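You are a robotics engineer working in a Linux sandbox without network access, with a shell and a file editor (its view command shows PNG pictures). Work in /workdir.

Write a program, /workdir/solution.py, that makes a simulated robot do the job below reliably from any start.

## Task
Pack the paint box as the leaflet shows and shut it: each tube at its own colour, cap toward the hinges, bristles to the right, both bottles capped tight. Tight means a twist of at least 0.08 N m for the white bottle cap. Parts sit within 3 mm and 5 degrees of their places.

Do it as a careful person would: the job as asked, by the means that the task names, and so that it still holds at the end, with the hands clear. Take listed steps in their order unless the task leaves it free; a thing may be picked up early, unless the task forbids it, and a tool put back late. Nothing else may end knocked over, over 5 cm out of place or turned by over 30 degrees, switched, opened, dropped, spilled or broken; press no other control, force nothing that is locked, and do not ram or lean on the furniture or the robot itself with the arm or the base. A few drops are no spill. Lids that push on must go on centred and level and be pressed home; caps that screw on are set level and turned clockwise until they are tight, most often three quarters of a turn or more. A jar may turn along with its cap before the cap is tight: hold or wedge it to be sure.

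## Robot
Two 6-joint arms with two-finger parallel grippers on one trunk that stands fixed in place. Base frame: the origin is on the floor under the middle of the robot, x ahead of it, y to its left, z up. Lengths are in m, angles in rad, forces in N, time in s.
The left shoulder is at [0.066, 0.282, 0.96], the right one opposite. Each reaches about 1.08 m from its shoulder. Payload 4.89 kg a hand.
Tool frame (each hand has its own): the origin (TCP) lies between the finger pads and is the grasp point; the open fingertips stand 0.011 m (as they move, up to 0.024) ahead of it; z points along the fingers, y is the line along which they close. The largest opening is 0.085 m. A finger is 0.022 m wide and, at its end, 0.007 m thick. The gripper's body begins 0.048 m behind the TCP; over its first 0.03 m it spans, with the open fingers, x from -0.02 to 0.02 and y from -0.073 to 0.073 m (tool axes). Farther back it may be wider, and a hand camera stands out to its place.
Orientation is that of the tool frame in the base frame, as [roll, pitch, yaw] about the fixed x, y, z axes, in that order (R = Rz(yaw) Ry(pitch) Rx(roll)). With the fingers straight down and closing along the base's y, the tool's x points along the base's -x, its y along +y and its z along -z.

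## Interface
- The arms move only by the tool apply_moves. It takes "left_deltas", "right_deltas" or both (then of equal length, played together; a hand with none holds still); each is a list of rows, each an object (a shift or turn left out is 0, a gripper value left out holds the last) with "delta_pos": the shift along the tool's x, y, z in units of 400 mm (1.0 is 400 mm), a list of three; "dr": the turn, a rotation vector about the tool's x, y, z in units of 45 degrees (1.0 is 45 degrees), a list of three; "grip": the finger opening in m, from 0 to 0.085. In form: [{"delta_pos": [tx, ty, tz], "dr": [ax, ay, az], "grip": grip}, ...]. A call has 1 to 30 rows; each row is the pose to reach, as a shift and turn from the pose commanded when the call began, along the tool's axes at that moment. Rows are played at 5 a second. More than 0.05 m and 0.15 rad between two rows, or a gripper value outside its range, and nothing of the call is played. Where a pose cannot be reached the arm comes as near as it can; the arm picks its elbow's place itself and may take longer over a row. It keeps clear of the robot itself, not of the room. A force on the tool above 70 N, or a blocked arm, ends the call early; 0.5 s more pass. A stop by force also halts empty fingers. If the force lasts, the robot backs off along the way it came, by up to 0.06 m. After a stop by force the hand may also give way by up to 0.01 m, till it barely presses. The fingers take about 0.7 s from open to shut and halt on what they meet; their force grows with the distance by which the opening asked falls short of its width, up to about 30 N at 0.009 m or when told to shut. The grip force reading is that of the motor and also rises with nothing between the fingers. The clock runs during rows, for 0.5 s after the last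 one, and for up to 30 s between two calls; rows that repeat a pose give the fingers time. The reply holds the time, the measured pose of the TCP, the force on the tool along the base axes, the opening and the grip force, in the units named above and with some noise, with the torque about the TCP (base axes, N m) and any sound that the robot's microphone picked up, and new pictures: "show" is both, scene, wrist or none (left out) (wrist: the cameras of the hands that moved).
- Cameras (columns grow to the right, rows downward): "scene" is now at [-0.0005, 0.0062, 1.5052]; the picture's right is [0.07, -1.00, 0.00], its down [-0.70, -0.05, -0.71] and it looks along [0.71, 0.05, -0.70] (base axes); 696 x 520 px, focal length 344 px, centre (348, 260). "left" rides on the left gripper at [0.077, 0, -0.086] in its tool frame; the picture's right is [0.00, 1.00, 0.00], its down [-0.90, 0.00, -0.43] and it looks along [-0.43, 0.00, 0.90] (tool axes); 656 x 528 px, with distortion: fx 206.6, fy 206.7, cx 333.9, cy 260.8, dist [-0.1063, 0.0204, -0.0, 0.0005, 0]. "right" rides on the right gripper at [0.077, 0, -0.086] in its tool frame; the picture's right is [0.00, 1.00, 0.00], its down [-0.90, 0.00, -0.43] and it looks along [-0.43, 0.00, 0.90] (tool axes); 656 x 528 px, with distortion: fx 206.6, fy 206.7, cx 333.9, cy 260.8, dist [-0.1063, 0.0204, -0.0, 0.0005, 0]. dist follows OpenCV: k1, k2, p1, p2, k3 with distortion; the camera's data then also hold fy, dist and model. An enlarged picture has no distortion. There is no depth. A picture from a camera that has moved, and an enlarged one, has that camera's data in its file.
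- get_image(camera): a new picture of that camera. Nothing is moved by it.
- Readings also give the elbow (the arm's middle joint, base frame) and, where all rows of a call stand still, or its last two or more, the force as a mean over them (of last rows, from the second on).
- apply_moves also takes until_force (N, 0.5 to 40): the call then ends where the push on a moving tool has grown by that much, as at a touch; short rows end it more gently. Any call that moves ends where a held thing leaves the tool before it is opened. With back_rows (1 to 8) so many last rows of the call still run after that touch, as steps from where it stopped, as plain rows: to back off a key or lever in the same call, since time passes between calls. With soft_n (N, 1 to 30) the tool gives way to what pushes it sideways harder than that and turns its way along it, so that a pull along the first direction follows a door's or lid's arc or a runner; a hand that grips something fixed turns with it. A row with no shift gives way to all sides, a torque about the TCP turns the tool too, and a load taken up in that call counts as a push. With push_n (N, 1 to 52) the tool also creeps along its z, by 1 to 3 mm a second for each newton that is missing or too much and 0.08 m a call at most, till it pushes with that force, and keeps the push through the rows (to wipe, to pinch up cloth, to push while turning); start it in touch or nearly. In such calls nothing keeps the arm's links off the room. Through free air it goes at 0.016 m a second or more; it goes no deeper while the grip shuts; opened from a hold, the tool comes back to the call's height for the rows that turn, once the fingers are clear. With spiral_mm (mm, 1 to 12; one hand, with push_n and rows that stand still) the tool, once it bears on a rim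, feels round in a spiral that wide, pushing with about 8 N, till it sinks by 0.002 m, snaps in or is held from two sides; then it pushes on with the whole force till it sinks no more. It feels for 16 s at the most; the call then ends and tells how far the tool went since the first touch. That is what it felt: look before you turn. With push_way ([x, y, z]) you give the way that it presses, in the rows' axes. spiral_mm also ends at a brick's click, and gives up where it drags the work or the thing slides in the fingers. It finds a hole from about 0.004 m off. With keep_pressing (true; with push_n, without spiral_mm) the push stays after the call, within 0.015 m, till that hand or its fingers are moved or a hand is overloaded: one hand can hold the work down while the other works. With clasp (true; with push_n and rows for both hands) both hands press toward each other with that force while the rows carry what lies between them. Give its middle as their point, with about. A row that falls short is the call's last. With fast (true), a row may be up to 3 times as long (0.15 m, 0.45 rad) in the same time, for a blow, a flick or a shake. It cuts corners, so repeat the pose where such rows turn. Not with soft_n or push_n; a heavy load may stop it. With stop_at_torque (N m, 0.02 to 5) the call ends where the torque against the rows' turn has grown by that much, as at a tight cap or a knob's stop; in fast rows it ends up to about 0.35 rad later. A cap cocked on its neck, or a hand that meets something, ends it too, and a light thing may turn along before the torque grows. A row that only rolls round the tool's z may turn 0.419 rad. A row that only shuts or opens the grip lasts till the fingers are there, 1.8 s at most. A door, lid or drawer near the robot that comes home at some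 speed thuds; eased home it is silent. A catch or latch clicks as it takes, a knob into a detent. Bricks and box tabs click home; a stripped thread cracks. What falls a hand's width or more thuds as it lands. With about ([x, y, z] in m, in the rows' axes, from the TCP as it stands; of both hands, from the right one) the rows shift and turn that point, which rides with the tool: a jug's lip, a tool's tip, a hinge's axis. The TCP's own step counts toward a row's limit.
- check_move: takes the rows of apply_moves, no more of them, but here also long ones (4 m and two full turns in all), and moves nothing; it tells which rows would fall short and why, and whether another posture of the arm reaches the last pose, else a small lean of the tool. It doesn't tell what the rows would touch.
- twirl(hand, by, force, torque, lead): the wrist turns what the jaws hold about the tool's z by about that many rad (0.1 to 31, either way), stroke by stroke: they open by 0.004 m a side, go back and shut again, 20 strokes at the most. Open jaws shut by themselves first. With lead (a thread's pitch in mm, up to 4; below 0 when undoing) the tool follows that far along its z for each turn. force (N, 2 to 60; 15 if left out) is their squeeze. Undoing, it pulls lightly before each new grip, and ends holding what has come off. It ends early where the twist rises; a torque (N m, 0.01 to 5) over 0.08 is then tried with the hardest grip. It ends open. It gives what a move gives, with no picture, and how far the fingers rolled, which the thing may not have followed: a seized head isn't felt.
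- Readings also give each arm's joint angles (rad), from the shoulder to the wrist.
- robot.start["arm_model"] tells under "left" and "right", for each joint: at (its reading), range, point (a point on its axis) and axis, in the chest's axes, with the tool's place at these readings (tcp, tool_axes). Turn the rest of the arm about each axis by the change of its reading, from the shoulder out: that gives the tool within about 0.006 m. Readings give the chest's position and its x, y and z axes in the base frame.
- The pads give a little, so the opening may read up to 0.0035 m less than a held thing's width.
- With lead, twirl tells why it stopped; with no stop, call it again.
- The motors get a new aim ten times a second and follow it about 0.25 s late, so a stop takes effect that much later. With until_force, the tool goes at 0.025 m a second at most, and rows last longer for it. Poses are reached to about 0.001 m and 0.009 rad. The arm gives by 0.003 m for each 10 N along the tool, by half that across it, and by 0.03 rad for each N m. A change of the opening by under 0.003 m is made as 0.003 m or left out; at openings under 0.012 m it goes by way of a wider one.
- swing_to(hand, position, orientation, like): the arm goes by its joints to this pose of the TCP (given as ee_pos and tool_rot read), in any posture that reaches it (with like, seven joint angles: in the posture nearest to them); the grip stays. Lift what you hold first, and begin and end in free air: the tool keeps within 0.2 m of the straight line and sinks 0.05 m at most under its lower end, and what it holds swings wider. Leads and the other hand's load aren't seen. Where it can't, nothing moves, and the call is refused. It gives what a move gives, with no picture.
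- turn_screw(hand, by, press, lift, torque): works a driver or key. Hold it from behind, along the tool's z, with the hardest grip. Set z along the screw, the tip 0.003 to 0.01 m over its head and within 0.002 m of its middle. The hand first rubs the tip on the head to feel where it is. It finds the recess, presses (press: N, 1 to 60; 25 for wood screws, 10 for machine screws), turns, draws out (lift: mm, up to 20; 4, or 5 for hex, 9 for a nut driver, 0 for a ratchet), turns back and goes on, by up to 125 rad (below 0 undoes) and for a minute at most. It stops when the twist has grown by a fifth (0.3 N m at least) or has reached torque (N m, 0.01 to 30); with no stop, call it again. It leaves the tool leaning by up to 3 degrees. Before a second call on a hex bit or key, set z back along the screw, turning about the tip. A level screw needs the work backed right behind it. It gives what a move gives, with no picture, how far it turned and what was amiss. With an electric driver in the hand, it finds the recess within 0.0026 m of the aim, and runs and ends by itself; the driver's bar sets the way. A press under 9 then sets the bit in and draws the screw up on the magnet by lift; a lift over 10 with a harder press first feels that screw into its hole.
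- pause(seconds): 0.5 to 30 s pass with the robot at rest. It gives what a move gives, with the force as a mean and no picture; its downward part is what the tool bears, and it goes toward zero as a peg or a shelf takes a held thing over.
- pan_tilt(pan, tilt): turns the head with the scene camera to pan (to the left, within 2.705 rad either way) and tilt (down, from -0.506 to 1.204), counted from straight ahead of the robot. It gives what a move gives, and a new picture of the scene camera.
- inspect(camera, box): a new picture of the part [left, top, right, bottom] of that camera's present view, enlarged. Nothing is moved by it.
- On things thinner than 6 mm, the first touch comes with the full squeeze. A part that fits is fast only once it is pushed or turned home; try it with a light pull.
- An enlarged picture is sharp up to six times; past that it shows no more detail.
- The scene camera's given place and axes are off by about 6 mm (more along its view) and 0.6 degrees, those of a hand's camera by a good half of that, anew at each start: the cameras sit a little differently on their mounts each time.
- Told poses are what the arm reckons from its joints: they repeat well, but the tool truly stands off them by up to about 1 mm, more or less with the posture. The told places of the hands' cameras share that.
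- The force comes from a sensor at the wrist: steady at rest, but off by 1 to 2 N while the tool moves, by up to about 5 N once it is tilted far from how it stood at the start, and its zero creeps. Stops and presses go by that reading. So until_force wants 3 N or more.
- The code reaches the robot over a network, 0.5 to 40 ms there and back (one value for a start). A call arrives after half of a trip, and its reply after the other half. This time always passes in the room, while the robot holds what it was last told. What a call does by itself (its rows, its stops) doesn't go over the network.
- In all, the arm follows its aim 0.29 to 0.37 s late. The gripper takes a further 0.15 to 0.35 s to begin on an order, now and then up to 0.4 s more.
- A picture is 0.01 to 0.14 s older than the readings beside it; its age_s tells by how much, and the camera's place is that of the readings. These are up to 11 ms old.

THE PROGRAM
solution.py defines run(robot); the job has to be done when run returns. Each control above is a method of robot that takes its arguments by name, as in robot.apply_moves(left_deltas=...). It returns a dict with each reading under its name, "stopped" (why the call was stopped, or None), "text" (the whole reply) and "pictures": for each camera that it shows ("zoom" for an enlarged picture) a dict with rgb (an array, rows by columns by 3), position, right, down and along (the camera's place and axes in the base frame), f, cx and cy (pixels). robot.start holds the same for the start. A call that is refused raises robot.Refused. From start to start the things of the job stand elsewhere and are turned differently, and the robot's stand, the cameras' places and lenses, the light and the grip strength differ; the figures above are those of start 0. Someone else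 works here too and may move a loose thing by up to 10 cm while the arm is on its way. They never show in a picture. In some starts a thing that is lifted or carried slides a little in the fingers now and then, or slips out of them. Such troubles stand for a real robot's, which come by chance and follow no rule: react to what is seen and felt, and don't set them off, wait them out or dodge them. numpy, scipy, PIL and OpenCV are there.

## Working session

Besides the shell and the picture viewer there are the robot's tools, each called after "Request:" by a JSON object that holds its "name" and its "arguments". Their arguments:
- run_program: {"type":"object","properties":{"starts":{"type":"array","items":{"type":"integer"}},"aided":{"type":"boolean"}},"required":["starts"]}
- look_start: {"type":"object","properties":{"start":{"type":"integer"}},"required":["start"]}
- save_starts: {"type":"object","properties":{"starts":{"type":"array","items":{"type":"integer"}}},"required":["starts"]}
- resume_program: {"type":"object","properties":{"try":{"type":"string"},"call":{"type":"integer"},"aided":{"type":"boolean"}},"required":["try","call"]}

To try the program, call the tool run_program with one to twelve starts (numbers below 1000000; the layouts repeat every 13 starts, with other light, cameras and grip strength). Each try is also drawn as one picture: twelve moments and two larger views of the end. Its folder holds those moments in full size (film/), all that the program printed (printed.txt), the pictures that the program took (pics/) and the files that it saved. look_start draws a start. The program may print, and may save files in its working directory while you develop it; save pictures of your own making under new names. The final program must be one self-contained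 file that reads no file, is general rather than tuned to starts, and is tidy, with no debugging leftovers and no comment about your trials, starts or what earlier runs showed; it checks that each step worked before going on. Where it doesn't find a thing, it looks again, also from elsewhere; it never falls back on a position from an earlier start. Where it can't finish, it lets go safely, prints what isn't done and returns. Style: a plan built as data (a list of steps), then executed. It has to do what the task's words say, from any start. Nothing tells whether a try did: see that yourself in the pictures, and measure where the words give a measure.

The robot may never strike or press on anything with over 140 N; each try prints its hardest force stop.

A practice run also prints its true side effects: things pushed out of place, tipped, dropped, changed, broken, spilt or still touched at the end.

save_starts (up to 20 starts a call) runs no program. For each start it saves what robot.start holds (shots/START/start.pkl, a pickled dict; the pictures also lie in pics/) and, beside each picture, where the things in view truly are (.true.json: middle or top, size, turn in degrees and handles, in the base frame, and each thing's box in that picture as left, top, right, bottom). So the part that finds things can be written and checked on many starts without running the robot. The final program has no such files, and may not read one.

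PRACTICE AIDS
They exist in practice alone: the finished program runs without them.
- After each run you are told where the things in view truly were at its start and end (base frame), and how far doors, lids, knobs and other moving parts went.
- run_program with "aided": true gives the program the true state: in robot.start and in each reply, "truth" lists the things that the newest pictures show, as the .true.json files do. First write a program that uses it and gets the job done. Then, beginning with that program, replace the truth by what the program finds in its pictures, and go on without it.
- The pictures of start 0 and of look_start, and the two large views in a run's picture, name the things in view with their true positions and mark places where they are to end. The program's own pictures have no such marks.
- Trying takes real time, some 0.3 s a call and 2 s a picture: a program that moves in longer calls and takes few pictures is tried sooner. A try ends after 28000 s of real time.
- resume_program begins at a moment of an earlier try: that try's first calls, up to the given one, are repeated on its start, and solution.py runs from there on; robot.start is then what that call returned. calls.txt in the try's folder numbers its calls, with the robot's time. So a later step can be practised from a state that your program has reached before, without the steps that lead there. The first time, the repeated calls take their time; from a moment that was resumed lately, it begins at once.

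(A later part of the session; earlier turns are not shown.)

```bash
cd /workdir && cat src/40_kin.py src/50_arm.py src/55_scene.py
```

```text
# ---------------------------------------------------------------------------------- the arms' reach

class Linkage:
    """An arm's joints for poses of its tool, with the elbow up and the wrist turned outward."""

    def __init__(self, model, chest):
        points, axes = np.array(model['point']), np.array(model['axis'])
        self.base, across = points[0] + chest, axes[1]

        def planar(v):
            return np.linalg.norm(v - across * (v @ across))

        self.upper, self.fore = planar(points[3] - points[1]), planar(points[4] - points[3])
        wrist = points[6] + axes[6] * ((points[5] - points[6]) @ axes[6])
        self.offset = (wrist - points[0]) @ across
        self.knuckle = planar(wrist - points[4])
        self.tool = np.linalg.norm(wrist - model['tcp'])

    def solve(self, T):
        """For one pose or many: the reach to spare (negative where a joint forbids it), the wrist's roll,
        and the line of the links from the elbow to the gripper."""
        x, y, z, tcp = (T[..., :3, column] for column in range(4))
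        wrist = tcp - self.tool * z
        flat = np.linalg.norm(wrist[..., :2] - self.base[:2], axis=-1)
        pan = np.arctan2(wrist[..., 1] - self.base[1], wrist[..., 0] - self.base[0])
        pan = pan - np.arcsin(self.offset / np.maximum(flat, 0.2))
        across = np.stack([-np.sin(pan), np.cos(pan), 0 * pan], axis=-1)
        outward = unit(np.cross(z, across))
        joint = wrist - self.offset * across - self.knuckle * outward
        length = np.linalg.norm(joint - self.base, axis=-1, keepdims=True)
        way = (joint - self.base) / length
        along = np.clip((self.upper ** 2 - self.fore ** 2 + length ** 2) / (2 * length), 0, self.upper)
        elbow = self.base + way * along + np.cross(way, across) * np.sqrt(self.upper ** 2 - along ** 2)
        roll = np.arctan2(np.sum(outward * y, axis=-1), -np.sum(outward * x, axis=-1))
        allowed = (flat > 0.3) & (np.abs(roll) < 2.88) & (np.abs(np.sum(z * across, axis=-1)) < 0.93)
        links = np.stack([elbow, joint, joint + self.offset * across, wrist, tcp - 0.2 * z], axis=-2)
        return np.where(allowed, self.upper + self.fore - length[..., 0], -1.0), roll, links


# ---------------------------------------------------------------------------------- moving an arm

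class Trouble(Exception):
    """A step did not go as it should."""


class Rig:
    """The robot with its newest readings."""

    def __init__(self, robot):
        self.robot, self.state, self.lenses = robot, dict(robot.start), robot.start['pictures']
        self.arms = self.left, self.right = Arm(self, 'left'), Arm(self, 'right')

    def call(self, control, **arguments):
        reply = getattr(self.robot, control)(**arguments)
        self.state.update(reply)
        return reply


class Arm:
    def __init__(self, rig, name):
        self.rig, self.name = rig, name
        self.linkage = Linkage(rig.state['arm_model'][name], np.array(rig.state['chest position']))
        self.aim, self.mount = self.pose, MOUNT
        self.held = self.in_hand = self.held_width = None

    def read(self, what):
        return np.array(self.rig.state[f'{self.name}_{what}'])

    @property
    def pose(self):
        return pose(self.read('ee_pos'), Rotation.from_euler('xyz', self.read('tool_rot')).as_matrix())

    @property
    def width(self):
        return float(self.read('gripper_width'))

    def spare(self, T):
        return self.linkage.solve(T)[0]

    def between(self, A, B, step=0.045, swing=0.135):
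        """Poses from A to B, round the way that the wrist's range allows."""
        (yaw_a, lean_a), (yaw_b, lean_b) = yaw_and_lean(A), yaw_and_lean(B)
        change = (yaw_b - yaw_a + np.pi) % (2 * np.pi) - np.pi
        rolls = self.linkage.solve(np.array([A, B]))[1]
        change += 2 * np.pi * np.round((rolls[0] - rolls[1] - change) / (2 * np.pi))
        angle = np.hypot(change, np.linalg.norm(lean_b - lean_a)) * (1 + 0.3 * np.linalg.norm([lean_a, lean_b], axis=1).max())
        count = int(np.ceil(max(gap(A, B)[0] / step, angle / swing, 1)))
        return [tool_pose(A[:3, 3] + (B[:3, 3] - A[:3, 3]) * part, yaw_a + change * part, lean_a + (lean_b - lean_a) * part)
                for part in np.arange(1, count + 1) / count]

    def path(self, *poses, **limits):
        return [T for A, B in zip((self.aim,) + poses, poses) for T in self.between(A, B, **limits) + [B]]

    def rows(self, poses, grip=None):
        rows = []
        for T in poses:
            six = six_of(inv(self.aim) @ T)
            rows.append({'delta_pos': (six[:3] / 0.4).tolist(), 'dr': (six[3:] / (45 * DEG)).tolist()})
            if grip is not None:
                rows[-1]['grip'] = float(np.clip(grip, 0, OPEN))
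        return rows

    def play(self, poses, grip=None, **options):
        """Run through poses; returns why the arm stopped early, or None."""
        poses = list(poses)
        while poses:
            count = next((i for i, T in enumerate(poses[:30]) if gap(self.aim, T)[1] > 2.9), 30)
            part, poses = poses[:count], poses[count:]
            reply = self.rig.call('apply_moves', **{self.name + '_deltas': self.rows(part, grip)}, **options)
            if reply['stopped'] or gap(part[-1], self.pose)[0] > 0.012:
                self.aim = self.pose
                return reply['stopped'] or 'fell short'
            self.aim = part[-1]
        return None

    def move(self, *poses, grip=None, **options):
        """Go through poses in free air and come to rest."""
        stopped = self.play(self.path(*poses), grip, **options)
        if stopped:
            raise Trouble(f'the {self.name} arm was stopped: {stopped}')

    def steer(self, T):
        """Go to a pose close by and correct for the joints' friction."""
        self.move(T)
        for _ in range(3):
            off, askew = gap(self.pose, T)
            if off < 0.2 * MM and askew < 0.12 * DEG:
                break
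            self.move(self.aim @ inv(self.pose) @ T)
        self.aim = T

    def feel(self, T, force, step=0.005):
        """Go slowly to a pose; tells whether something was touched on the way."""
        return self.play(self.path(T, step=step), until_force=force) is not None

    def jaws(self, opening):
        self.play([self.aim] * 2, opening)

    def twirl(self, **settings):
        reply = self.rig.call('twirl', hand=self.name, **settings)
        self.aim = self.pose
        return reply

    def look(self, points, margin=0.01):
        """An enlarged picture that holds these points."""
        local = apply(inv(self.pose @ self.mount), points)
        flat = np.vstack([(local[:, :2] + side * margin) / np.maximum(local[:, 2:], 0.03) for side in (-1, 1)])
        flat[:, 1] = np.minimum(flat[:, 1], 0.62)
        lens, square = self.rig.lenses[self.name], np.sum(flat ** 2, axis=1, keepdims=True)
        size = np.array(lens['rgb'].shape[1::-1])
        pixels = flat * (1 + lens['dist'][0] * square + lens['dist'][1] * square ** 2) * lens['f'] + (lens['cx'], lens['cy'])
        low, high = np.clip([pixels.min(0), pixels.max(0)], 0, size)
        half = np.clip(np.max((high - low) / size), 1 / 6, 1) * size / 2
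        middle = np.clip((low + high) / 2, half, size - half)
        box = np.round(np.r_[middle - half, middle + half]).astype(int).tolist()
        picture, tool = self.rig.call('inspect', camera=self.name, box=box)['pictures']['zoom'], self.pose
        view = View(picture, tool @ self.mount, [(finger_screen(round(self.width / MM)), tool)])
        view.tool, view.opening = tool, round(self.width / MM, 1)
        return view


# ---------------------------------------------------------------------------------- what is where

# How far a pose may be off, along and about three axes, before it is fitted to pictures.
ANYHOW = [6 * MM, 6 * MM, 6 * MM, 15 * DEG, 15 * DEG, 10 * DEG]
RESTING = [3 * MM, 3 * MM, 1.5 * MM, 2 * DEG, 2 * DEG, 5 * DEG]
LYING = [3 * MM, 3 * MM, 0.25 * MM, 0.05 * DEG, 0.05 * DEG, 5 * DEG]
FLAT = [3 * MM, 3 * MM, 1 * MM, 0.03 * DEG, 0.03 * DEG, 1 * DEG]
GRIPPED = [1 * MM, 1 * MM, 0.25 * MM, 0.3 * DEG, 0.1 * DEG, 0.3 * DEG]
SLID = [8 * MM, 1 * MM, 8 * MM, 0.5 * DEG, 15 * DEG, 0.5 * DEG]
HINGED = [0.05 * MM, 0.05 * MM, 0.05 * MM, 10 * DEG, 0.01 * DEG, 0.01 * DEG]
SEEN = 0.36


class Part:
    def __init__(self, kind, paint='paint'):
        self.kind, self.shape, self.paint, self.pose = kind, kind.shape, paint, None
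        self.name = kind.name if paint == 'paint' else f'{paint} {kind.name}'

    def corners(self, T=None):
        return apply(self.pose if T is None else T, self.shape.corners)


class Scene:
    """The poses of the bench, the box and the parts, as last seen."""

    def __init__(self):
        self.bench = self.box = None
        self.lid, self.grey = 95 * DEG, MAT_GREY
        self.tubes = {paint: Part(TUBE, paint) for paint in PAINTS}
        self.bottles, self.caps, self.brushes = ([Part(kind) for _ in range(count)]
                                                 for kind, count in ((BOTTLE, 2), (CAP, 2), (BRUSH, 3)))
        self.bar, self.divider, self.dipper = Part(BAR), Part(DIVIDER), Part(DIPPER)
        self.parts = [*self.tubes.values(), *self.bottles, *self.brushes, *self.caps, self.bar, self.divider, self.dipper]

    def case(self):
        return [(BOX.shape, self.box), (LID, self.box @ hinged(self.lid))]

    def loose(self, *but):
        return [(part.shape, part.pose) for part in self.parts if part.pose is not None and part not in but]

    def things(self, *but):
        return [(BENCH, self.bench)] + self.case() + self.loose(*but)

    def within(self, frame, places, half, middle=(0, 0)):
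        """Which places lie over a rectangle of a frame."""
        return np.all(np.abs((places[..., :2] - frame[:2, 3]) @ frame[:2, :2] - middle) < half, axis=-1)

    def in_box(self, T):
        return self.within(self.box, T[:3, 3], (0.16, 0.102)) and T[2, 3] < MAT_TOP + 0.065

    def move_box(self, box):
        """The box is now here, and so is what lies in it."""
        for part in self.parts:
            if part.pose is not None and self.in_box(part.pose):
                part.pose = box @ inv(self.box) @ part.pose
        self.box = box

    def find_bench(self, views):
        """Find the mat, and take its grey as the measure of all colours."""
        found = Chart(views, *TABLE_CORNERS, 5 * MM, self.grey).search(MAT, TABLE_TOP, 1)
        if not found:
            raise Trouble('the mat is not in sight')
        T = found[0][1]
        self.bench = levelled(fit(views, MAT.shape, T @ turn('z', np.pi * (T[1, 0] > 0)), FLAT, 10 * MM), MAT_TOP)
        seen = np.vstack([surface_tints(view, MAT.shape, self.bench)[0] for view in views])
        self.grey = np.median(seen[likeness(seen - MAT_GREY, 'mat') > 0.3], axis=0) - np.float32(TINTS['mat'])

    def find_box(self, views):
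        found = Chart(views, *TABLE_CORNERS, 5 * MM, self.grey).search(BOX, MAT_TOP, 3)
        if not found:
            raise Trouble('the box is not in sight')
        boxes = [fit(views, BOX.shape, T, FLAT, 8 * MM) for _, T in found]
        self.move_box(levelled(max(boxes, key=lambda T: grade(views, BOX.shape, T, self.grey)), MAT_TOP))

    def refit_box(self, views, reach=3 * MM):
        """Follow the box by a small shift; tells whether it was still there."""
        views = [view.among(self.case()[1:] + self.loose()) for view in views]
        box = fit(views, BOX.shape, levelled(self.box, MAT_TOP), FLAT, reach)
        there = grade(views, BOX.shape, box, self.grey) > 0.3
        if there:
            self.move_box(box)
        return there

    def refit_lid(self, views):
        lid = fit(views, LID, self.box @ hinged(self.lid), HINGED, 8 * MM, self.box[:3, :3])
        self.lid = -six_of(inv(self.box) @ lid)[3]

    def squared(self, kind, T):
        """A round thing's pose, spun about its axis so that its y lies level or along the bench."""
        if not kind.round:
            return T
        y = np.cross(UP, T[:3, 2]) if np.hypot(*T[:2, 2]) > 0.1 else np.cross(T[:3, 2], self.bench[:3, 0])
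        return pose(T[:3, 3], np.stack([np.cross(unit(y), T[:3, 2]), unit(y), T[:3, 2]], axis=1))

    def laid(self, kind, T):
        """The pose nearest to T at which a thing lies flat, and on the mat or the table if it is close to one."""
        T = self.squared(kind, T)
        resting, twin = max(((lie, twin) for lie, _ in kind.lies for twin in kind.twins),
                            key=lambda pair: pair[0][2, :3] @ (T @ pair[1])[2, :3])
        foot = T @ twin @ inv(resting)
        height = min((MAT_TOP, TABLE_TOP), key=lambda level: abs(level - foot[2, 3]))
        height = height if abs(height - foot[2, 3]) < 4 * MM else foot[2, 3]
        flat = levelled(foot, height) @ resting
        return pose((*T[:2, 3], flat[2, 3]), flat[:3, :3])

    def grade(self, views, part, T):
        return grade(views, part.shape, T, self.grey, part.paint)

    def clear_views(self, views, part):
        return [view.among(self.case() + self.loose(part)) for view in views]

    def settled(self, views, part, T):
        """The grade and pose of a part that is about at T. It lies flat unless the views speak against that."""
        views = self.clear_views(views, part)
        flat = self.laid(part.kind, T)
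        flat = likeliest(views, part.shape, flat, pose(flat[:3, 3]), [7 * MM, 7 * MM, 0, 0, 0, 4 * DEG])
        fits = fit(views, part.shape, flat, LYING, 1.5 * MM), fit(views, part.shape, T, ANYHOW, 4 * MM)
        grades = [self.grade(views, part, U) for U in fits]
        best = np.argmax(np.multiply(grades, (1, 0.78)))
        return grades[best], self.squared(part.kind, fits[best])

    def chart(self, views, low, high, *but):
        """A map of a piece of the table, without what is known to be there already."""
        chart = Chart(views, low, high, 2 * MM, self.grey)
        chart.blank_out(self.case() + self.loose(*but) + [(BACKDROP, self.bench)])
        return chart

    def candidates(self, chart, part, count=1):
        """Where things like this part seem to lie on the table, with their grades, the best first."""
        def on_mat(places):
            return self.within(self.bench, places, (0.445, 0.175))

        def on_table(places):
            return self.within(self.bench, places, (0.59, 0.35), (0, 0.095)) & ~self.within(self.bench, places, (0.42, 0.15))

        levels = [(MAT_TOP, on_mat), (TABLE_TOP, on_table)] + [(MAT_TOP + 0.012, on_mat)] * (part.kind is BRUSH)
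        found = [pair for height, allowed in levels for pair in chart.search(part.kind, height, count + 8, allowed)]
        return self.borne_out(chart.views, part, sorted(found, key=lambda pair: -pair[0])[:2 * count + 10], RESTING)

    def borne_out(self, views, part, found, doubt):
        views, graded, kept = self.clear_views(views, part), [], []
        for score, T in found:
            T = fit(views, part.shape, T, doubt, 3 * MM)
            on_mat = self.within(self.bench, T[:3, 3], (0.445, 0.175))
            graded.append((self.grade(views, part, T), score ** 0.2 * (1 if on_mat else 0.8), self.squared(part.kind, T)))
        for mark, _, T in sorted(graded, key=lambda entry: -entry[0] * entry[1]):
            if room(part.shape, T, [(part.shape, U) for _, U in kept]) > 1 * MM:
                kept.append((mark, T))
        return kept

    def find_parts(self, views):
        """Find all parts whose places are not known, the plainest kinds first."""
        chart = self.chart(views, *TABLE_CORNERS)
        for kind in (TUBE, BOTTLE, BRUSH, CAP, BAR, DIVIDER, DIPPER):
            missing = [part for part in self.parts if part.kind is kind and part.pose is None]
            if not missing:
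                continue
            poses = [T for mark, T in self.candidates(chart, Part(kind), len(missing))[:len(missing)] if mark > 0.2]
            if kind is TUBE and poses:
                paints = name_paints([self.paint_of(views, T) for T in poses], [part.paint for part in missing])
                missing = [self.tubes[paint] for paint in paints]
            for part, T in zip(missing, poses):
                part.pose = T
            chart.blank_out([(kind.shape, T) for T in poses] + [(REST, self.bench)] * (kind is BRUSH))

    def paint_of(self, views, T):
        seen, names = map(np.concatenate, zip(*[surface_tints(view.among(self.case()), TUBE.shape, T) for view in views]))
        return np.median(seen[names == 'paint'], axis=0) - self.grey
```

```bash
cd /workdir && cat src/60_plan.py src/70_skills.py
```

```text
# ---------------------------------------------------------------------------------- choosing grips and ways

HOVER = 0.045
REGRASP = 6.0


class Station:
    """A pose at which a part is taken up, put down, or passed from hand to hand in the air."""

    def __init__(self, T, cost=0.0, final=False, airborne=False, most_lean=62 * DEG):
        self.pose, self.cost, self.final, self.airborne, self.most_lean = T, cost, final, airborne, most_lean


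class Hold:
    """An arm that has a part by a grip at a station, with the opening at which its fingers come and go."""

    def __init__(self, arm, grip, station, tool, opening, cost):
        self.arm, self.grip, self.station, self.tool, self.opening, self.cost = arm, grip, station, tool, opening, cost
        self.part_pose = tool @ inv(grip.pose)

    def backed(self, distance=HOVER):
        """The tool drawn back from the part, as nearly upward as its fingers allow."""
        y = self.tool[:3, 1]
        away = -self.tool[:3, 2] if self.station.airborne else unit(UP - y * y[2])
        return shift(*away * distance) @ self.tool


def links_room(arm, tool, things):
    """The room round the forearm and wrist."""
    joints = arm.linkage.solve(tool)[2]
    line = np.vstack([np.linspace(a, b, count) for a, b, count in zip(joints, joints[1:], (14, 5, 4, 2))])
    return min(shape.clearance(apply(inv(T), line), 0.08) for shape, T in things[:3]) - 0.05


def hand_room(tool, opening, things, limit=0.02):
    return room(hand_shape(round(opening / MM * 2) / 2), tool, things, limit)


class Route:
    """The search for the cheapest chain of holds that brings a part to one of its goals."""

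    def __init__(self, scene, arms, part, goals, slack=0.0):
        self.scene, self.arms, self.part, self.goals, self.slack = scene, arms, part, goals, slack
        self.things, self.grips = scene.things(part), list(part.kind.grips)
        self.holder = next((arm for arm in arms if arm.held is part), None)
        if self.holder:
            self.grips.append(Grip(inv(self.holder.in_hand), self.holder.held_width, 0.0))
        self.rough, self.hold = functools.lru_cache(None)(self.rough), functools.lru_cache(None)(self.hold)

    def rough(self, station):
        """All tool poses for a station, by twin and grip, and what they cost each arm by reach and lean alone."""
        tools = station.pose @ np.array(self.part.kind.twins)[:, None] @ np.array([grip.pose for grip in self.grips])
        lean = np.arccos(np.clip(-tools[..., 2, 2], -1, 1))
        cost = (lean / (40 * DEG)) ** 2 + 0.3 * (1 + tools[..., 0, 0]) + [grip.cost for grip in self.grips]
        spare = np.array([np.min([arm.spare(T) for T in (tools, shift(z=HOVER) @ tools)], axis=0)
                          for arm in self.arms])
        cost = cost + np.maximum(0, 1.2 - spare / 0.04) ** 2
        return tools, np.where((spare > 0.008) & (lean < station.most_lean), cost, np.inf)

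    def hold(self, station, arm, grip, taking):
        """The best hold at a station that keeps clear of everything, or None."""
        tools, costs = self.rough(station)
        width = self.grips[grip].width
        for twin in np.argsort(costs[arm, :, grip])[:np.isfinite(costs[arm, :, grip]).sum()]:
            tool = tools[twin, grip]
            if links_room(self.arms[arm], tool, self.things) < 0.004 - self.slack:
                continue
            for play, cost in ((12 * MM, 0.0), (7 * MM, 0.4), (4 * MM, 1.0)) if taking else ((6 * MM, 0.0), (2.5 * MM, 0.2)):
                opening = min(width + play, OPEN)
                left = hand_room(tool, opening, self.things, 3 * MM) + self.slack
                cost += costs[arm, twin, grip] + max(0, 1 - left / (2.5 * MM))
                hold = Hold(self.arms[arm], self.grips[grip], station, tool, opening, cost)
                if left > 0.3 * MM and hand_room(hold.backed(), opening, self.things, 3 * MM) > 1 * MM:
                    return hold
        return None

    def free_spots(self, avoid=()):
        """Level places with room round them, for each way that the part can lie and face."""
        kind, bench = self.part.kind, self.scene.bench
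        spots = [(x, y, 0 if abs(y) < 0.16 else TABLE_TOP - MAT_TOP) for x in np.arange(-0.36, 0.4, 0.06)
                 for y in (-0.215, -0.125, -0.06, 0.02)]
        others = self.things[1:] + [(FIXTURES, bench)] + list(avoid)
        middle = (self.part.pose[:3, 3] + self.goals[0].pose[:3, 3]) / 2 if self.goals else self.part.pose[:3, 3]
        wish = np.r_[0.68, middle[1]]
        spots.sort(key=lambda spot: np.linalg.norm(apply(bench, spot)[:2] - wish) + 0.03 * (spot[2] < 0))
        for resting, fold in kind.lies:
            rolls = 2.0 * (kind.round and fold == 1)
            for yaw in np.arange(0, 360 / fold, 45) if fold else [0]:
                poses = (bench @ shift(*spot) @ turn('z', yaw * DEG) @ resting for spot in spots)
                free = (T for T in poses if self.level_under(T) and room(kind.shape, T, others, 0.024) > 0.022)
                yield from (Station(T, REGRASP + rolls + 0.1 * rank) for rank, T in enumerate(itertools.islice(free, 0, 5, 2)))

    def level_under(self, T):
        corners, scene = apply(T, self.part.shape.corners), self.scene
        if corners[:, 2].min() > MAT_TOP - 4 * MM:
            return scene.within(scene.bench, corners, (0.42, 0.152)).all()
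        return apply(inv(scene.bench), corners)[:, 1].max() < -0.17 and scene.within(scene.bench, corners, (0.58, 0.25)).all()

    def passing_places(self):
        between = self.scene.bench @ shift(0, -0.19, 0.21)
        for (resting, _), yaw, tilt in itertools.product(self.part.kind.lies, range(0, 360, 90), (-45, 45)):
            T = between @ turn('y', tilt * DEG) @ turn('z', yaw * DEG) @ pose(axes=resting[:3, :3])
            yield Station(T, 1.5 * REGRASP, airborne=True)

    def apart(self, giving, taking):
        return giving.arm is not taking.arm and hand_room(
            giving.tool, giving.opening, [(hand_shape(round(taking.opening / MM)), taking.tool)]) > 0.012

    def search(self, stations):
        """A* over holds. Clearances are worked out only for the links that come to the front of the queue."""
        to_goal = np.min([self.rough(goal)[1].min(1) + goal.cost for goal in self.goals], axis=0)
        rest = np.minimum(to_goal, REGRASP + 1)
        queue, order, done = [], itertools.count(), set()

        def offer(spent, guess, chain, link):
            heapq.heappush(queue, (spent + guess, next(order), spent, chain, link))

        def take(spent, chain, station):
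            costs = self.rough(station)[1].min(1)[:, :len(self.part.kind.grips)]
            for arm, grip in np.argwhere(np.isfinite(costs)).tolist():
                offer(spent, costs[arm, grip] + rest[arm, grip], chain, (station, arm, grip, True))

        def bring(spent, chain, arm, grip):
            for station in stations:
                cost = self.rough(station)[1][arm, :, grip].min() + station.cost
                if np.isfinite(cost):
                    offer(spent, cost + (not station.final), chain, (station, arm, grip, False))

        if self.holder:
            bring(0.0, [], self.arms.index(self.holder), len(self.grips) - 1)
        else:
            take(0.0, [], Station(self.part.pose))
        while queue:
            _, _, spent, chain, link = heapq.heappop(queue)
            station, arm, grip, taking = link
            key = (arm, grip) if taking else (station, arm, grip) if station.airborne else station
            hold = None if key in done else self.hold(*link)
            if hold is None:
                continue
            if not chain or chain[-1] is not hold:
                if taking and station.airborne and not self.apart(chain[-1], hold):
                    continue
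                spent += hold.cost + station.cost * (not taking)
                offer(spent, rest[arm, grip] if taking else not station.final, chain + [hold], link)
            elif station.final:
                return chain
            else:
                done.add(key)
                bring(spent, chain, arm, grip) if taking else take(spent, chain, station)
        return None

    def holds(self):
        """The chain of holds, straight to a goal if that can be done, else by way of other stations."""
        return self.search(self.goals) or self.search([*self.goals, *self.free_spots(), *self.passing_places()])


def clear_way(arm, goal, things, opening):
    """Poses that lead the hand and its load round everything to a goal."""
    def left(T):
        load = room(arm.held.shape, T @ arm.in_hand, things) if arm.held else 1.0
        return min(load, hand_room(T, opening, things), links_room(arm, T, things) + 0.008)

    def stood_off(T, height, back):
        toward = unit(arm.linkage.base[:2] - T[:2, 3])
        return shift(*toward * back, max(0.0, height - T[2, 3])) @ T

    start = arm.aim
    wanted = min(0.012, left(start) - 1 * MM, left(goal) - 1 * MM)
    top = max(start[2, 3], goal[2, 3])
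    ways = [[]] + [[stood_off(start, height, a), stood_off(goal, height, b)] for height in (top, 0.87, 0.93, 1.0, 1.07)
                   if height >= top for a, b in itertools.product((0.0, 0.08, 0.2), repeat=2)]
    ways.sort(key=lambda way: np.linalg.norm(np.diff([T[:3, 3] for T in (start, *way, goal)], axis=0), axis=1).sum())
    for way in ways:
        poses = arm.path(*way, goal, step=0.02, swing=0.15)
        if arm.spare(np.array(poses)).min() > min(0.004, arm.spare(start) - 1 * MM) and all(left(T) > wanted for T in poses):
            return [*way, goal]
    raise Trouble(f'no clear way for the {arm.name} arm')


# ---------------------------------------------------------------------------------- looking, taking and putting

LOOKOUTS = {'left': ((0.82, 0.33), (0.78, 0.10)), 'right': ((0.78, -0.12), (0.82, -0.38))}
PARKING = {'left': tool_pose((0.47, 0.30, 1.06)), 'right': tool_pose((0.47, -0.38, 1.06))}


class Seat:
    """A part's place in the box (in mm), how deep it is let in there, and the offsets at which it may be let go."""

    def __init__(self, place, depth, resting=LEVEL, releases=((0, 0, 0.3),)):
        self.pose, self.depth = shift(*np.array(place) * MM) @ resting, depth * MM
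        self.releases = np.array(releases) * MM

    def stations(self, box):
        return [Station(box @ shift(*offset) @ self.pose, np.abs(offset) @ (1000, 1000, 400), final=True)
                for offset in self.releases]

    def miss(self, box, part):
        """How far a part is from this place, and by what angle."""
        seated = box @ self.pose
        if part.kind.round:
            return gap(seated, part.pose)[0], np.arccos(np.clip(seated[:3, 2] @ part.pose[:3, 2], -1, 1))
        return min((gap(seated @ twin, part.pose) for twin in part.kind.twins), key=lambda pair: pair[1])


class Packer:
    """The robot at the bench."""

    def __init__(self, robot):
        self.rig, self.scene = Rig(robot), Scene()

    def travel(self, arm, goal, opening=None):
        """Bring a hand to a pose by a clear way, after getting the other one out of the way if it is empty."""
        other = self.rig.arms[arm is self.rig.left]
        if goal is not PARKING[arm.name] and not other.held and gap(other.aim, PARKING[other.name])[0] > 0.01:
            self.travel(other, PARKING[other.name], OPEN)
        if self.scene.box is None:
            way = [shift(z=max(0.0, goal[2, 3] - arm.aim[2, 3])) @ arm.aim, goal]
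        else:
            things = self.scene.things(arm.held) + [(hand_shape(round(other.width / MM)), other.aim)]
            way = clear_way(arm, goal, things, max(arm.width, opening or 0))
        arm.move(*way, grip=opening)

    def overview(self, arm):
        """Pictures of this arm's half of the table."""
        views = []
        for x, y in LOOKOUTS[arm.name]:
            self.travel(arm, tool_pose((x, y, 1.06), lean=(0, -10 * DEG)), OPEN)
            views.append(arm.look(np.array([(0.58, y - 0.25, MAT_TOP), (0.58, y + 0.25, MAT_TOP), (1.12, y, MAT_TOP)])))
        return views

    def survey(self):
        """Find the bench, the box and the parts, and how each camera sits on its hand."""
        scene, sights = self.scene, []
        for arm in self.rig.arms:
            views = self.overview(arm)
            pads = arm.look(apply(arm.pose, pad_shape(round(arm.width / MM, 1)).corners), 0.006)
            pads.screens = []
            sights.append((arm, views, pads))
        everything = [view for _, views, _ in sights for view in views]
        scene.find_box(everything)
        for arm, views, pads in sights:
            arm.mount = calibrate(views, pads, scene.box)
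        scene.find_bench(everything)
        if not scene.refit_box(everything, 5 * MM):
            raise Trouble('the box is not clearly seen')
        scene.refit_lid(everything)
        scene.find_parts(everything)

    def look_round(self):
        """Look over the whole table again for the box and for the parts that are missing."""
        views = [view for arm in self.rig.arms if not arm.held for view in self.overview(arm)]
        self.scene.find_box(views)
        self.scene.find_parts(views)

    def sight(self, arm, part):
        """Look at a part where it is thought to be; tells whether it is there."""
        mark, T = self.scene.settled([arm.look(part.corners(), 0.012)], part, part.pose)
        if mark > SEEN:
            part.pose = T
        return mark > SEEN

    def check_load(self, arm, *points):
        """Look at what a hand holds, and at these points too; returns the picture."""
        part, scene = arm.held, self.scene
        view = arm.look(np.vstack([part.corners(arm.pose @ arm.in_hand), *points]), 0.012)
        part.pose, pads = view.tool @ arm.in_hand, view.tool @ shift(z=tip_ahead(arm.width) - 4 * MM)
        views, fits = scene.clear_views([view], part), []
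        for spans, doubt in (([3 * MM, 0, 0, 0, 0, 0], GRIPPED), ([8 * MM, 0, 8 * MM, 0, 18 * DEG, 0], SLID)):
            start = likeliest(views, part.shape, part.pose, pads, spans)
            fits.append(fit(views, part.shape, start, doubt, 1.5 * MM, pads[:3, :3]))
        grades = [support(views, part.shape, T) for T in fits]
        best = np.argmax(np.multiply(grades, (1, 0.88)))
        if grades[best] < SEEN:
            raise Trouble(f'the {part.name} is not in the fingers as it was')
        part.pose = fits[best]
        arm.in_hand = inv(view.tool) @ part.pose
        return view

    def grasp(self, part, hold):
        """Feel down round a part and close the fingers on it."""
        arm = hold.arm
        arm.steer(hold.backed(0.028))
        if arm.feel(hold.tool, 5) and gap(arm.pose, hold.tool)[0] > 2 * MM:
            arm.move(hold.backed())
            raise Trouble(f'the fingers met something on their way to the {part.name}')
        arm.jaws(hold.grip.width - part.kind.squeeze)
        if not -3.9 * MM < arm.width - hold.grip.width < 2.5 * MM:
            arm.jaws(hold.opening)
            arm.move(hold.backed())
            raise Trouble(f'the fingers did not close on the {part.name}')
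        arm.held, arm.held_width, arm.in_hand = part, hold.grip.width, hold.grip.centred(inv(arm.pose) @ part.pose)

    def release(self, hold):
        arm = hold.arm
        arm.jaws(hold.opening)
        arm.held = None
        hold.tool = arm.aim
        arm.move(hold.backed())

    def take(self, part, hold):
        """Pick a part up, unless a close look shows that it lies otherwise than was thought."""
        self.travel(hold.arm, hold.backed(), hold.opening)
        thought = part.pose
        if not self.sight(hold.arm, part):
            part.pose = None
            raise Trouble(f'the {part.name} is not where it was')
        off, askew = gap(thought, part.pose)
        if off < 3 * MM and askew < 4 * DEG:
            hold.tool = part.pose @ inv(thought) @ hold.tool
            self.grasp(part, hold)
            hold.arm.move(shift(z=HOVER) @ hold.arm.aim)

    def line_up(self, part, hold, height):
        """From a look at the load and the box, the tool pose that seats the load; None if it has slid much."""
        arm, scene = hold.arm, self.scene
        seated = inv(scene.box) @ hold.part_pose
        view = self.check_load(arm, part.corners(hold.part_pose))
        if not scene.refit_box([view]):
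            self.look_round()
            return None
        hold.part_pose = scene.box @ seated
        tool = hold.part_pose @ inv(arm.in_hand)
        off, askew = gap(tool, hold.tool)
        if off > 3 * MM or askew > 3 * DEG:
            return None
        hold.tool = tool
        arm.steer(shift(z=height) @ tool)
        return tool

    def insert(self, part, hold, seat):
        """Let a part into its place; tells whether it got there."""
        arm, entry = hold.arm, seat.depth + 3 * MM
        self.travel(arm, shift(z=HOVER) @ hold.tool)
        if self.line_up(part, hold, entry) is None or self.line_up(part, hold, entry) is None:
            arm.move(shift(z=HOVER - entry) @ arm.aim)
            return False
        arm.feel(hold.tool, 9, step=0.0025)
        if arm.pose[2, 3] - hold.tool[2, 3] > 2.5 * MM:
            arm.move(shift(z=HOVER) @ hold.tool)
            raise Trouble(f'the {part.name} did not go in')
        part.pose = arm.pose @ arm.in_hand
        return True

    def set_down(self, part, hold):
        arm = hold.arm
        self.travel(arm, shift(z=HOVER) @ hold.tool)
        self.check_load(arm)
        tool = hold.part_pose @ inv(arm.in_hand)
        arm.move(shift(z=0.008) @ tool)
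        arm.feel(shift(z=-0.002) @ tool, 4, step=0.002)
        part.pose = self.scene.squared(part.kind, hold.part_pose)
        self.release(hold)

    def is_seated(self, part, seat):
        if part.pose is None or any(arm.held is part for arm in self.rig.arms):
            return False
        off, askew = seat.miss(self.scene.box, part)
        return off < 2.4 * MM and askew < 4 * DEG

    def advance(self, part, seat):
        """Make the next move that brings a part nearer to its place."""
        if part.pose is None:
            self.look_round()
            return
        holds = Route(self.scene, self.rig.arms, part, seat.stations(self.scene.box)).holds()
        if not holds:
            raise Trouble(f'there is no way to move the {part.name}')
        hold = holds[0]
        if hold.arm.held is not part:
            self.take(part, hold)
        elif not hold.station.final:
            self.set_down(part, hold)
        elif self.insert(part, hold, seat):
            self.release(hold)
            view = hold.arm.look(part.corners(), 0.015)
            self.scene.refit_box([view])
            views = self.scene.clear_views([view], part)
            start = self.scene.box @ seat.pose
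            start = likeliest(views, part.shape, start, pose(start[:3, 3]), [6 * MM, 6 * MM, 0, 0, 0, 4 * DEG])
            part.pose = fit(views, part.shape, start, RESTING, 1.5 * MM)

    def pack(self, part, seat):
        for _ in range(8):
            if self.is_seated(part, seat):
                return
            self.advance(part, seat)
        raise Trouble(f'the {part.name} is not in its place')
```

```bash
cd /workdir && cat src/75_closing.py src/80_plan.py dev/hooks.py dev/build.sh dev/res.sh dev/x1.py dev/ed.py dev/lib.py dev/sv.py
```

```text
    def screw_on(self, cap, bottle):
        scene = self.scene
        neck = (inv(scene.box) @ bottle.pose)[:2, 3] / MM
        seat = Seat((*neck, 51.3), 11)
        for _ in range(8):
            if cap.pose is None:
                self.look_round()
                continue
            holds = Route(scene, self.rig.arms, cap, [Station(scene.box @ seat.pose, final=True, most_lean=2 * DEG)]).holds()
            if not holds:
                raise Trouble('there is no way to move the cap')
            hold = holds[0]
            arm = hold.arm
            if arm.held is not cap:
                self.take(cap, hold)
                continue
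            self.travel(arm, shift(z=HOVER) @ hold.tool)
            entry = seat.depth + 3 * MM
            if self.line_up(cap, hold, entry) is None or self.line_up(cap, hold, entry) is None:
                continue
            arm.feel(shift(z=-2 * MM) @ hold.tool, 4, step=0.0015)
            self.check_load(arm)
            log('cap set', show(inv(scene.box) @ cap.pose))
            for _ in range(2):
                reply = arm.twirl(by=12, torque=0.14, lead=2.5)
                log(reply['stopped'], arm.width, show(inv(scene.box) @ arm.pose))
                if reply['stopped']:
                    break
            cap.pose = arm.pose @ arm.in_hand
            arm.held = None
            arm.move(shift(z=HOVER) @ arm.aim)
            self.sight(arm, cap)
            log('cap end', show(inv(scene.box) @ cap.pose))
            return

    def at_tab(self, angle):
        """The tool's pose when its fingertips pinch the sides of the lid's tab, with the lid so far open."""
        box = self.scene.box
        pivot = apply(box @ hinged(angle), (0, -0.2165, 0.01375))
        lean = np.interp(angle, (0, 95 * DEG), (50 * DEG, 25 * DEG))
        return tool_pose(pivot, heading(box) + np.pi / 2, box[:2, 0] * lean) @ shift(z=4 * MM - tip_ahead(0.039))

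    def shut_lid(self):
        scene = self.scene
        arc = np.array([self.at_tab(angle) for angle in np.linspace(scene.lid, 0, 10)])
        arm = max(self.rig.arms, key=lambda arm: arm.spare(arc).min())
        self.travel(arm, arc[0] @ shift(z=-0.06), 0.06)
        view = arm.look(apply(scene.box @ hinged(scene.lid), [(-0.08, -0.22, 0), (0.08, -0.22, 0), (0, -0.1, 0)]))
        scene.refit_lid([view])
        log('lid', scene.lid / DEG)
        arm.steer(self.at_tab(scene.lid) @ shift(z=-0.02))
        arm.feel(self.at_tab(scene.lid), 5)
        arm.jaws(0.034)
        for part in np.split(np.linspace(scene.lid, 6 * DEG, 36), 6):
            arm.play([self.at_tab(angle) for angle in part])
            log('arc', part[-1] / DEG, arm.read('force'), arm.read('wrist_torque'), arm.width)
        arm.play([self.at_tab(angle) for angle in np.linspace(6 * DEG, -0.5 * DEG, 14)], until_force=6)
        log('down', (arm.pose - self.at_tab(0))[:3, 3] * 1000, arm.read('force'))
        arm.jaws(0.06)
        arm.move(arm.aim @ shift(z=-0.06))
        scene.lid = 0.0
        view = arm.look(apply(scene.box, [(-0.08, -0.11, 0), (0.08, -0.11, 0), (0, -0.1, 0.08)]))
        scene.refit_lid([view])
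        log('lid', scene.lid / DEG)
        press = tool_pose(apply(scene.box, (0, -0.085, 0.0713 + tip_ahead(0))), heading(scene.box) + np.pi / 2)
        self.travel(arm, shift(z=0.02) @ press, 0.0)
        for force in (8, 12, 12, 12):
            arm.feel(shift(z=-0.02) @ press, force, step=0.0015)
            log('press', (arm.pose - press)[2, 3] * 1000)
        arm.move(shift(z=0.06) @ press)
        self.travel(arm, self.at_tab(0) @ shift(z=-0.06), OPEN)
        view = arm.look(apply(scene.box, [(-0.08, -0.11, 0), (0.08, -0.11, 0), (0, -0.1, 0.08)]))
        scene.refit_lid([view])
        log('lid', scene.lid / DEG)
        self.travel(arm, PARKING[arm.name])


# ---------------------------------------------------------------------------------- the job

def plan(scene):
    tube_releases = [(x, 0, z) for x in (0, -1, 1) for z in (2.6, 3.5, 5)]
    return [
        ('find the box and the parts', Packer.survey),
        *[(f'lay the {tube.name} in its slot', Packer.pack, tube, Seat((x, 46.5, 12.3), 6, RESTING_TUBE, tube_releases))
          for tube, x in zip(scene.tubes.values(), SLOTS)],
        ('lay the keeper bar over the tubes', Packer.pack, scene.bar, Seat((0, BAR_NOTCH, 29.3), 15.7)),
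        ('slide the divider in', Packer.pack, scene.divider, Seat((DIVIDER_GROOVE, SOCKET_ROW, 21), 32)),
        ('stand the dipper in its socket', Packer.pack, scene.dipper, Seat((SOCKETS[0], SOCKET_ROW, 21), 12)),
        *[('stand a bottle in its socket', Packer.pack, bottle, Seat((x, SOCKET_ROW, 31), 12))
          for bottle, x in zip(scene.bottles, SOCKETS[1:])],
        *[('screw a cap on tight', Packer.screw_on, cap, bottle) for cap, bottle in zip(scene.caps, scene.bottles)],
        *[('lay a brush in the racks', Packer.pack, brush, Seat((-72, y, 30.3), 8, releases=((0, 0, 0.5), (0, 0, 3))))
          for brush, y in zip(scene.brushes, NOTCHES)],
        ('shut the lid', Packer.shut_lid),
    ]


def run(robot):
    packer = Packer(robot)
    for words, action, *arguments in plan(packer.scene):
        try:
            action(packer, *arguments)
        except Trouble as trouble:
            print('not done:', words, trouble)
            for arm in packer.rig.arms:
                if arm.held:
                    return


# ================= dev hooks
import pickle, time, sys, traceback
np.set_printoptions(precision=1, suppress=True, linewidth=200)
LOG = open('log.txt', 'w'); COUNT = [0, 0]; RIG = []
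def log(*a):
    print('%5.0f/%d' % (RIG[0].state['time'] if RIG else 0, COUNT[1]), *a, file=LOG, flush=True)
def show(T): return np.r_[T[:3, 3] * 1000, Rotation.from_matrix(T[:3, :3]).as_euler('xyz', degrees=True)].round(1)
def dev(T): s = six_of(T); return np.r_[s[:3] * 1000, s[3:] / DEG].round(1)
def tell(h):
    y, l = yaw_and_lean(h.tool); return '%s%s(%.2f,%.2f) y%.0f l%.0f/%.0f o%.0f c%.1f' % (h.arm.name[0], '^' * h.station.airborne, *h.tool[:2, 3], y / DEG, *(l / DEG), (h.opening - h.grip.width) / MM, h.cost)
def wrap(cls, name, after=None, before=None):
    old = getattr(cls, name, None)
    if old is None: return
    def new(self, *a, **k):
        memo = before(self, *a, **k) if before else None
        r = old(self, *a, **k)
        if after: after(self, r, memo, *a, **k)
        return r
    setattr(cls, name, new)
def _call(self, r, m, control, **k):
    COUNT[1] += 1
    if not RIG: RIG.append(self)
    extra = [l for l in r['text'].split('\n') if l and not l.startswith(('left', 'right', 'time', 'chest', 'head'))]
    if extra: log('   >', control, ' | '.join(extra)[:260])
wrap(Rig, 'call', _call)
def camera_pose(picture):
    return pose(picture['position'], Rotation.from_matrix(np.stack([picture['right'], picture['down'], picture['along']], axis=1)).as_matrix())
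def _look(self, v, m, *a, **k):
    COUNT[0] += 1; v.n = COUNT[0]
    log('  told', self.name[0], dev(inv(v.tool) @ camera_pose(self.rig.state['pictures']['zoom']) @ inv(MOUNT)))
    pickle.dump(dict(jpg=cv2.imencode('.jpg', v.rgb, [1, 97])[1], f=v.f, cx=v.centre[0] + .5, cy=v.centre[1] + .5, tool=v.tool, mount=self.mount, width=self.width, arm=self.name, in_hand=self.in_hand, held=self.held and PK[0].scene.parts.index(self.held),
                     scene=dict(bench=PK[0].scene.bench, box=PK[0].scene.box, lid=PK[0].scene.lid, grey=PK[0].scene.grey, poses=[p.pose for p in PK[0].scene.parts])), open('v%03d.pkl' % v.n, 'wb'))
wrap(Arm, 'look', _look)
PK = []
wrap(Packer, '__init__', lambda self, *a: PK.append(self))
wrap(Route, 'holds', lambda self, r, t0: log('route', self.part.name, '%.0fs' % (time.process_time() - t0), ' | '.join(tell(h) for h in r or [])), lambda self: time.process_time())
GR = []
wrap(Scene, 'grade', lambda self, r, m, *a: GR.append(round(r * 100)))
SU = []; _support = support
def support(*a): r = _support(*a); SU.append(round(r * 100)); return r
wrap(Scene, 'settled', lambda self, r, m, views, part, T: log('  settled v%d' % COUNT[0], part.name, GR[-2:], dev(inv(T) @ r[1])))
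wrap(Scene, 'refit_box', lambda self, r, old, *a: log('  box v%d' % COUNT[0], r, dev(inv(old) @ self.box)), lambda self, *a: self.box)
wrap(Packer, 'check_load', lambda self, r, old, arm, *a: log('  load v%d' % COUNT[0], SU[-2:], np.r_[(arm.in_hand - old)[:3, 3] * 1000, dev(arm.in_hand @ inv(old))[3:]]), lambda self, arm, *a: arm.in_hand)
wrap(Arm, 'jaws', lambda self, r, m, o: log('  jaws %.1f -> %.1f' % (o / MM, self.width / MM), self.read('gripper_force'), self.read('force')))
wrap(Arm, 'feel', lambda self, r, m, T, *a, **k: log('  feel', r, (self.pose - T)[:3, 3] * 1000, self.read('force')))
wrap(Packer, 'is_seated', lambda self, r, m, part, seat: part.pose is not None and not any(a.held for a in self.rig.arms) and self.scene.in_box(part.pose) and log('seated', part.name, r, show(inv(seat.pose) @ inv(self.scene.box) @ part.pose)))
_ti = Trouble.__init__
def _trouble(self, *a): _ti(self, *a); log('TROUBLE', *a, GR[-2:], SU[-2:])
Trouble.__init__ = _trouble
def snapshot(pk, i):
    S = pk.scene
    pickle.dump(dict(step=i, call=COUNT[1], bench=S.bench, box=S.box, lid=S.lid, grey=S.grey, poses=[p.pose for p in S.parts], arms=[(a.aim, a.mount, a.held and S.parts.index(a.held), a.in_hand, a.held_width) for a in pk.rig.arms],
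                     state={k: v for k, v in pk.rig.state.items() if k != 'pictures'}, lenses={k: {**v, 'rgb': v['rgb'].shape} for k, v in pk.rig.lenses.items()}), open('s%02d.pkl' % i, 'wb'))
RESUME = None
_plan0 = plan
def plan(scene):
    def logged(i, words, action):
        def f(pk, *a):
            snapshot(pk, i); log('== step', i, words); return action(pk, *a)
        return f
    steps = [(w, logged(i, w, act), *a) for i, (w, act, *a) in enumerate(_plan0(scene))]
    return steps[RESUME['step']:] if RESUME else steps
_pinit = Packer.__init__
def _resumed(self, robot):
    if RESUME:
        class R:
            start = {**RESUME['state'], 'pictures': {k: {**v, 'rgb': np.zeros(v['rgb'], np.uint8)} for k, v in RESUME['lenses'].items()}}
            def __getattr__(s, n): return getattr(robot, n)
        _pinit(self, R()); S = self.scene; COUNT[1] = RESUME['call']
        S.bench, S.box, S.lid, S.grey = (RESUME[k] for k in ('bench', 'box', 'lid', 'grey'))
        for p, T in zip(S.parts, RESUME['poses']): p.pose = T
        for a, (aim, mount, held, in_hand, w) in zip(self.rig.arms, RESUME['arms']):
            a.aim, a.mount, a.held, a.in_hand, a.held_width = aim, mount, None if held is None else S.parts[held], in_hand, w
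    else: _pinit(self, robot)
Packer.__init__ = _resumed
cd /workdir; cat src/*.py dev/hooks.py "$@" > solution.py; python -c "import ast;ast.parse(open('/workdir/solution.py').read())"
# res.sh run step [extra files]: build a solution that resumes at a step; prints the call number
cd /workdir; r=$(ls -d runs/*$1 | tail -1); n=$2; shift; shift
python - <<P > tmp/res.py
import base64,pickle,sys
b=open('$r/s%02d.pkl'%$n,'rb').read(); print('import base64\nRESUME = pickle.loads(base64.b64decode(%r))'%base64.b64encode(b)); print('$r call',pickle.loads(b)['call'],file=sys.stderr)
P
sh dev/build.sh tmp/res.py "$@"
_plan = plan
def plan(scene): return _plan(scene)[:4]
import os; os.chdir('/workdir')
def sub(f,a,b):
    import glob; f=glob.glob('src/%s*'%f)[0] if '/' not in f else f
    s=open(f).read(); assert s.count(a)==1,(f,a[:80],s.count(a)); open(f,'w').write(s.replace(a,b))
def between(f,a,z,b):
    "replace from the start of a up to (not including) z"
    import glob; f=glob.glob('src/%s*'%f)[0] if '/' not in f else f
    s=open(f).read(); assert s.count(a)==1,(f,a[:80],s.count(a)); i=s.index(a); j=s.index(z,i+1) if z else len(s); open(f,'w').write(s[:i]+b+s[j:])
import pickle,glob,sys,time,os,json
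open('/workdir/tmp/all%d.py'%os.getpid(),'w').write(''.join(open(_f).read() for _f in sorted(glob.glob('/workdir/src/*.py')))); os.replace('/workdir/tmp/all%d.py'%os.getpid(),'/workdir/tmp/all.py'); exec(compile(open('/workdir/tmp/all.py').read(),'/workdir/tmp/all.py','exec'))
np.set_printoptions(precision=2,suppress=True,linewidth=200)
def loadv(f,mount=MOUNT):
    d=pickle.load(open(f,'rb')); tool=camera_pose(d)@inv(MOUNT)
    v=View(d,tool@mount,[(finger_screen(round(d.get('width',.085)/MM)),tool)]); v.tool=tool; v.truth=d.get('truth'); v.name=f; v.width=d.get('width',.085); return v
def draw(v,items,sc=1,col=(0,255,0)):
    im=cv2.resize(v.rgb[...,::-1],None,fx=sc,fy=sc,interpolation=cv2.INTER_CUBIC).copy()
    for shape,T in items:
        for p in outline(v,shape,T)[1]: cv2.circle(im,tuple(np.round((p+0.5)*sc-0.5).astype(int)),0 if sc<2 else 1,col,-1)
    return im[::-1,::-1]
def mont(ims,cols,sc,out='tmp/a.png'):
    ims=[cv2.resize(i,(int(656*sc),int(528*sc)),interpolation=cv2.INTER_AREA) for i in ims]
    while len(ims)%cols: ims.append(ims[0]*0)
    cv2.imwrite(out,np.vstack([np.hstack(ims[i:i+cols]) for i in range(0,len(ims),cols)]))
def truth(s):
    t=[]
    for f in ('scene','left','right'):
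        for a in json.load(open(f'/workdir/shots/{s%13}/pics/000_{f}.true.json'))['things']:
            if not any(a['centre']==b['centre'] for b in t): t.append(a)
    return t
def bench_of(t):
    d={a['name'].split()[1]:a for a in t}
    p,q=np.array(d['violet']['centre'][:2]),np.array(d['divider']['centre'][:2])
    R=turn('z',np.arctan2(*(q-p)[::-1])-np.arctan2(159,610)); return pose([*p,0.752])@R@shift(.215,.079)
def show(T): return np.r_[T[:3,3]*1000,Rotation.from_matrix(T[:3,:3]).as_euler('xyz',degrees=True)].round(2)
def last_run(s=None):
    return sorted(glob.glob('/workdir/runs/*_start%s'%('*' if s is None else s)))[-1]
def loadd(run,n):
    d=pickle.load(open(f'{run}/v{n:03d}.pkl','rb')); d['rgb']=cv2.imdecode(d['jpg'],1)
    v=View(d,d['tool']@d['mount'],[(finger_screen(round(d['width']/MM)),d['tool'])]); v.tool=d['tool']; v.opening=round(d['width']/MM,1); v.d=d
    S=Scene(); q=d['scene']; S.bench,S.box,S.lid,S.grey=q['bench'],q['box'],q['lid'],q['grey']
    for p,T in zip(S.parts,q['poses']): p.pose=T
    if d['held'] is not None: S.parts[d['held']].pose=d['tool']@d['in_hand']
    return v,S
def dots(v,shape,T,sc=2,pad=25,gain=1.0):
    i,w=support(v,shape,T); im=cv2.resize(np.uint8(255*(v.rgb[...,::-1]/255)**gain),None,fx=sc,fy=sc,interpolation=cv2.INTER_CUBIC); P=(v.project(apply(T,shape.points[i]))+.5)*sc-.5
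    for q,k in zip(P,w): cv2.circle(im,tuple(np.round(q).astype(int)),1,(0,255*k,255*(1-k)),-1)
    a=np.maximum(P.min(0)-pad,0).astype(int); b=(P.max(0)+pad).astype(int); return im[a[1]:b[1],a[0]:b[0]][::-1,::-1]
def row(ims,out='tmp/a.png'):
    H=max(i.shape[0] for i in ims); cv2.imwrite(out,np.hstack([cv2.copyMakeBorder(i,0,H-i.shape[0],0,4,0) for i in ims]))
def dv(T): s=six_of(T); return np.r_[s[:3]*1000,s[3:]/DEG].round(1)
def camera_pose(picture):
    return pose(picture['position'], Rotation.from_matrix(np.stack([picture['right'], picture['down'], picture['along']], axis=1)).as_matrix())
def dots(v,shape,T,sc=2,pad=25,gain=1.0):
    i,px,_,_,w=match(v,shape,T,.6*MM); P=v.project(apply(T,shape.points[i])); w=w/(1+(np.linalg.norm(P-px,axis=1)/max(.9,.45*MM*v.f/gap(v.camera,T)[0]))**4)
    im=cv2.resize(np.uint8(255*(v.rgb[...,::-1]/255)**gain),None,fx=sc,fy=sc,interpolation=cv2.INTER_CUBIC); P=(P+.5)*sc-.5
    for q,k in zip(P,w): cv2.circle(im,tuple(np.round(q).astype(int)),1,(0,255*k,255*(1-k)),-1)
    a=np.maximum(P.min(0)-pad,0).astype(int); b=(P.max(0)+pad).astype(int); return im[a[1]:b[1],a[0]:b[0]][::-1,::-1]
# sv.py cols scale [plain] run:n ...
exec(open('dev/lib.py').read())
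a=sys.argv[3:]; plain=a[0]=='plain'; ims=[]
for q in a[plain:]:
    if ':' in q: r,q=q.split(':'); run=sorted(glob.glob('runs/%s*_start%s'%tuple(r.split('/')) if '/' in r else 'runs/*_start'+r))[-1]
    v,S=loadd(run,int(q)); im=v.rgb[::-1,::-1,::-1].copy() if plain or S.box is None else draw(v,S.case()+S.loose()).copy()
    cv2.putText(im,'%s v%s'%(run[5:],q),(3,20),0,0.7,(0,255,255),2); ims.append(im)
mont(ims,int(sys.argv[1]),float(sys.argv[2]))
```

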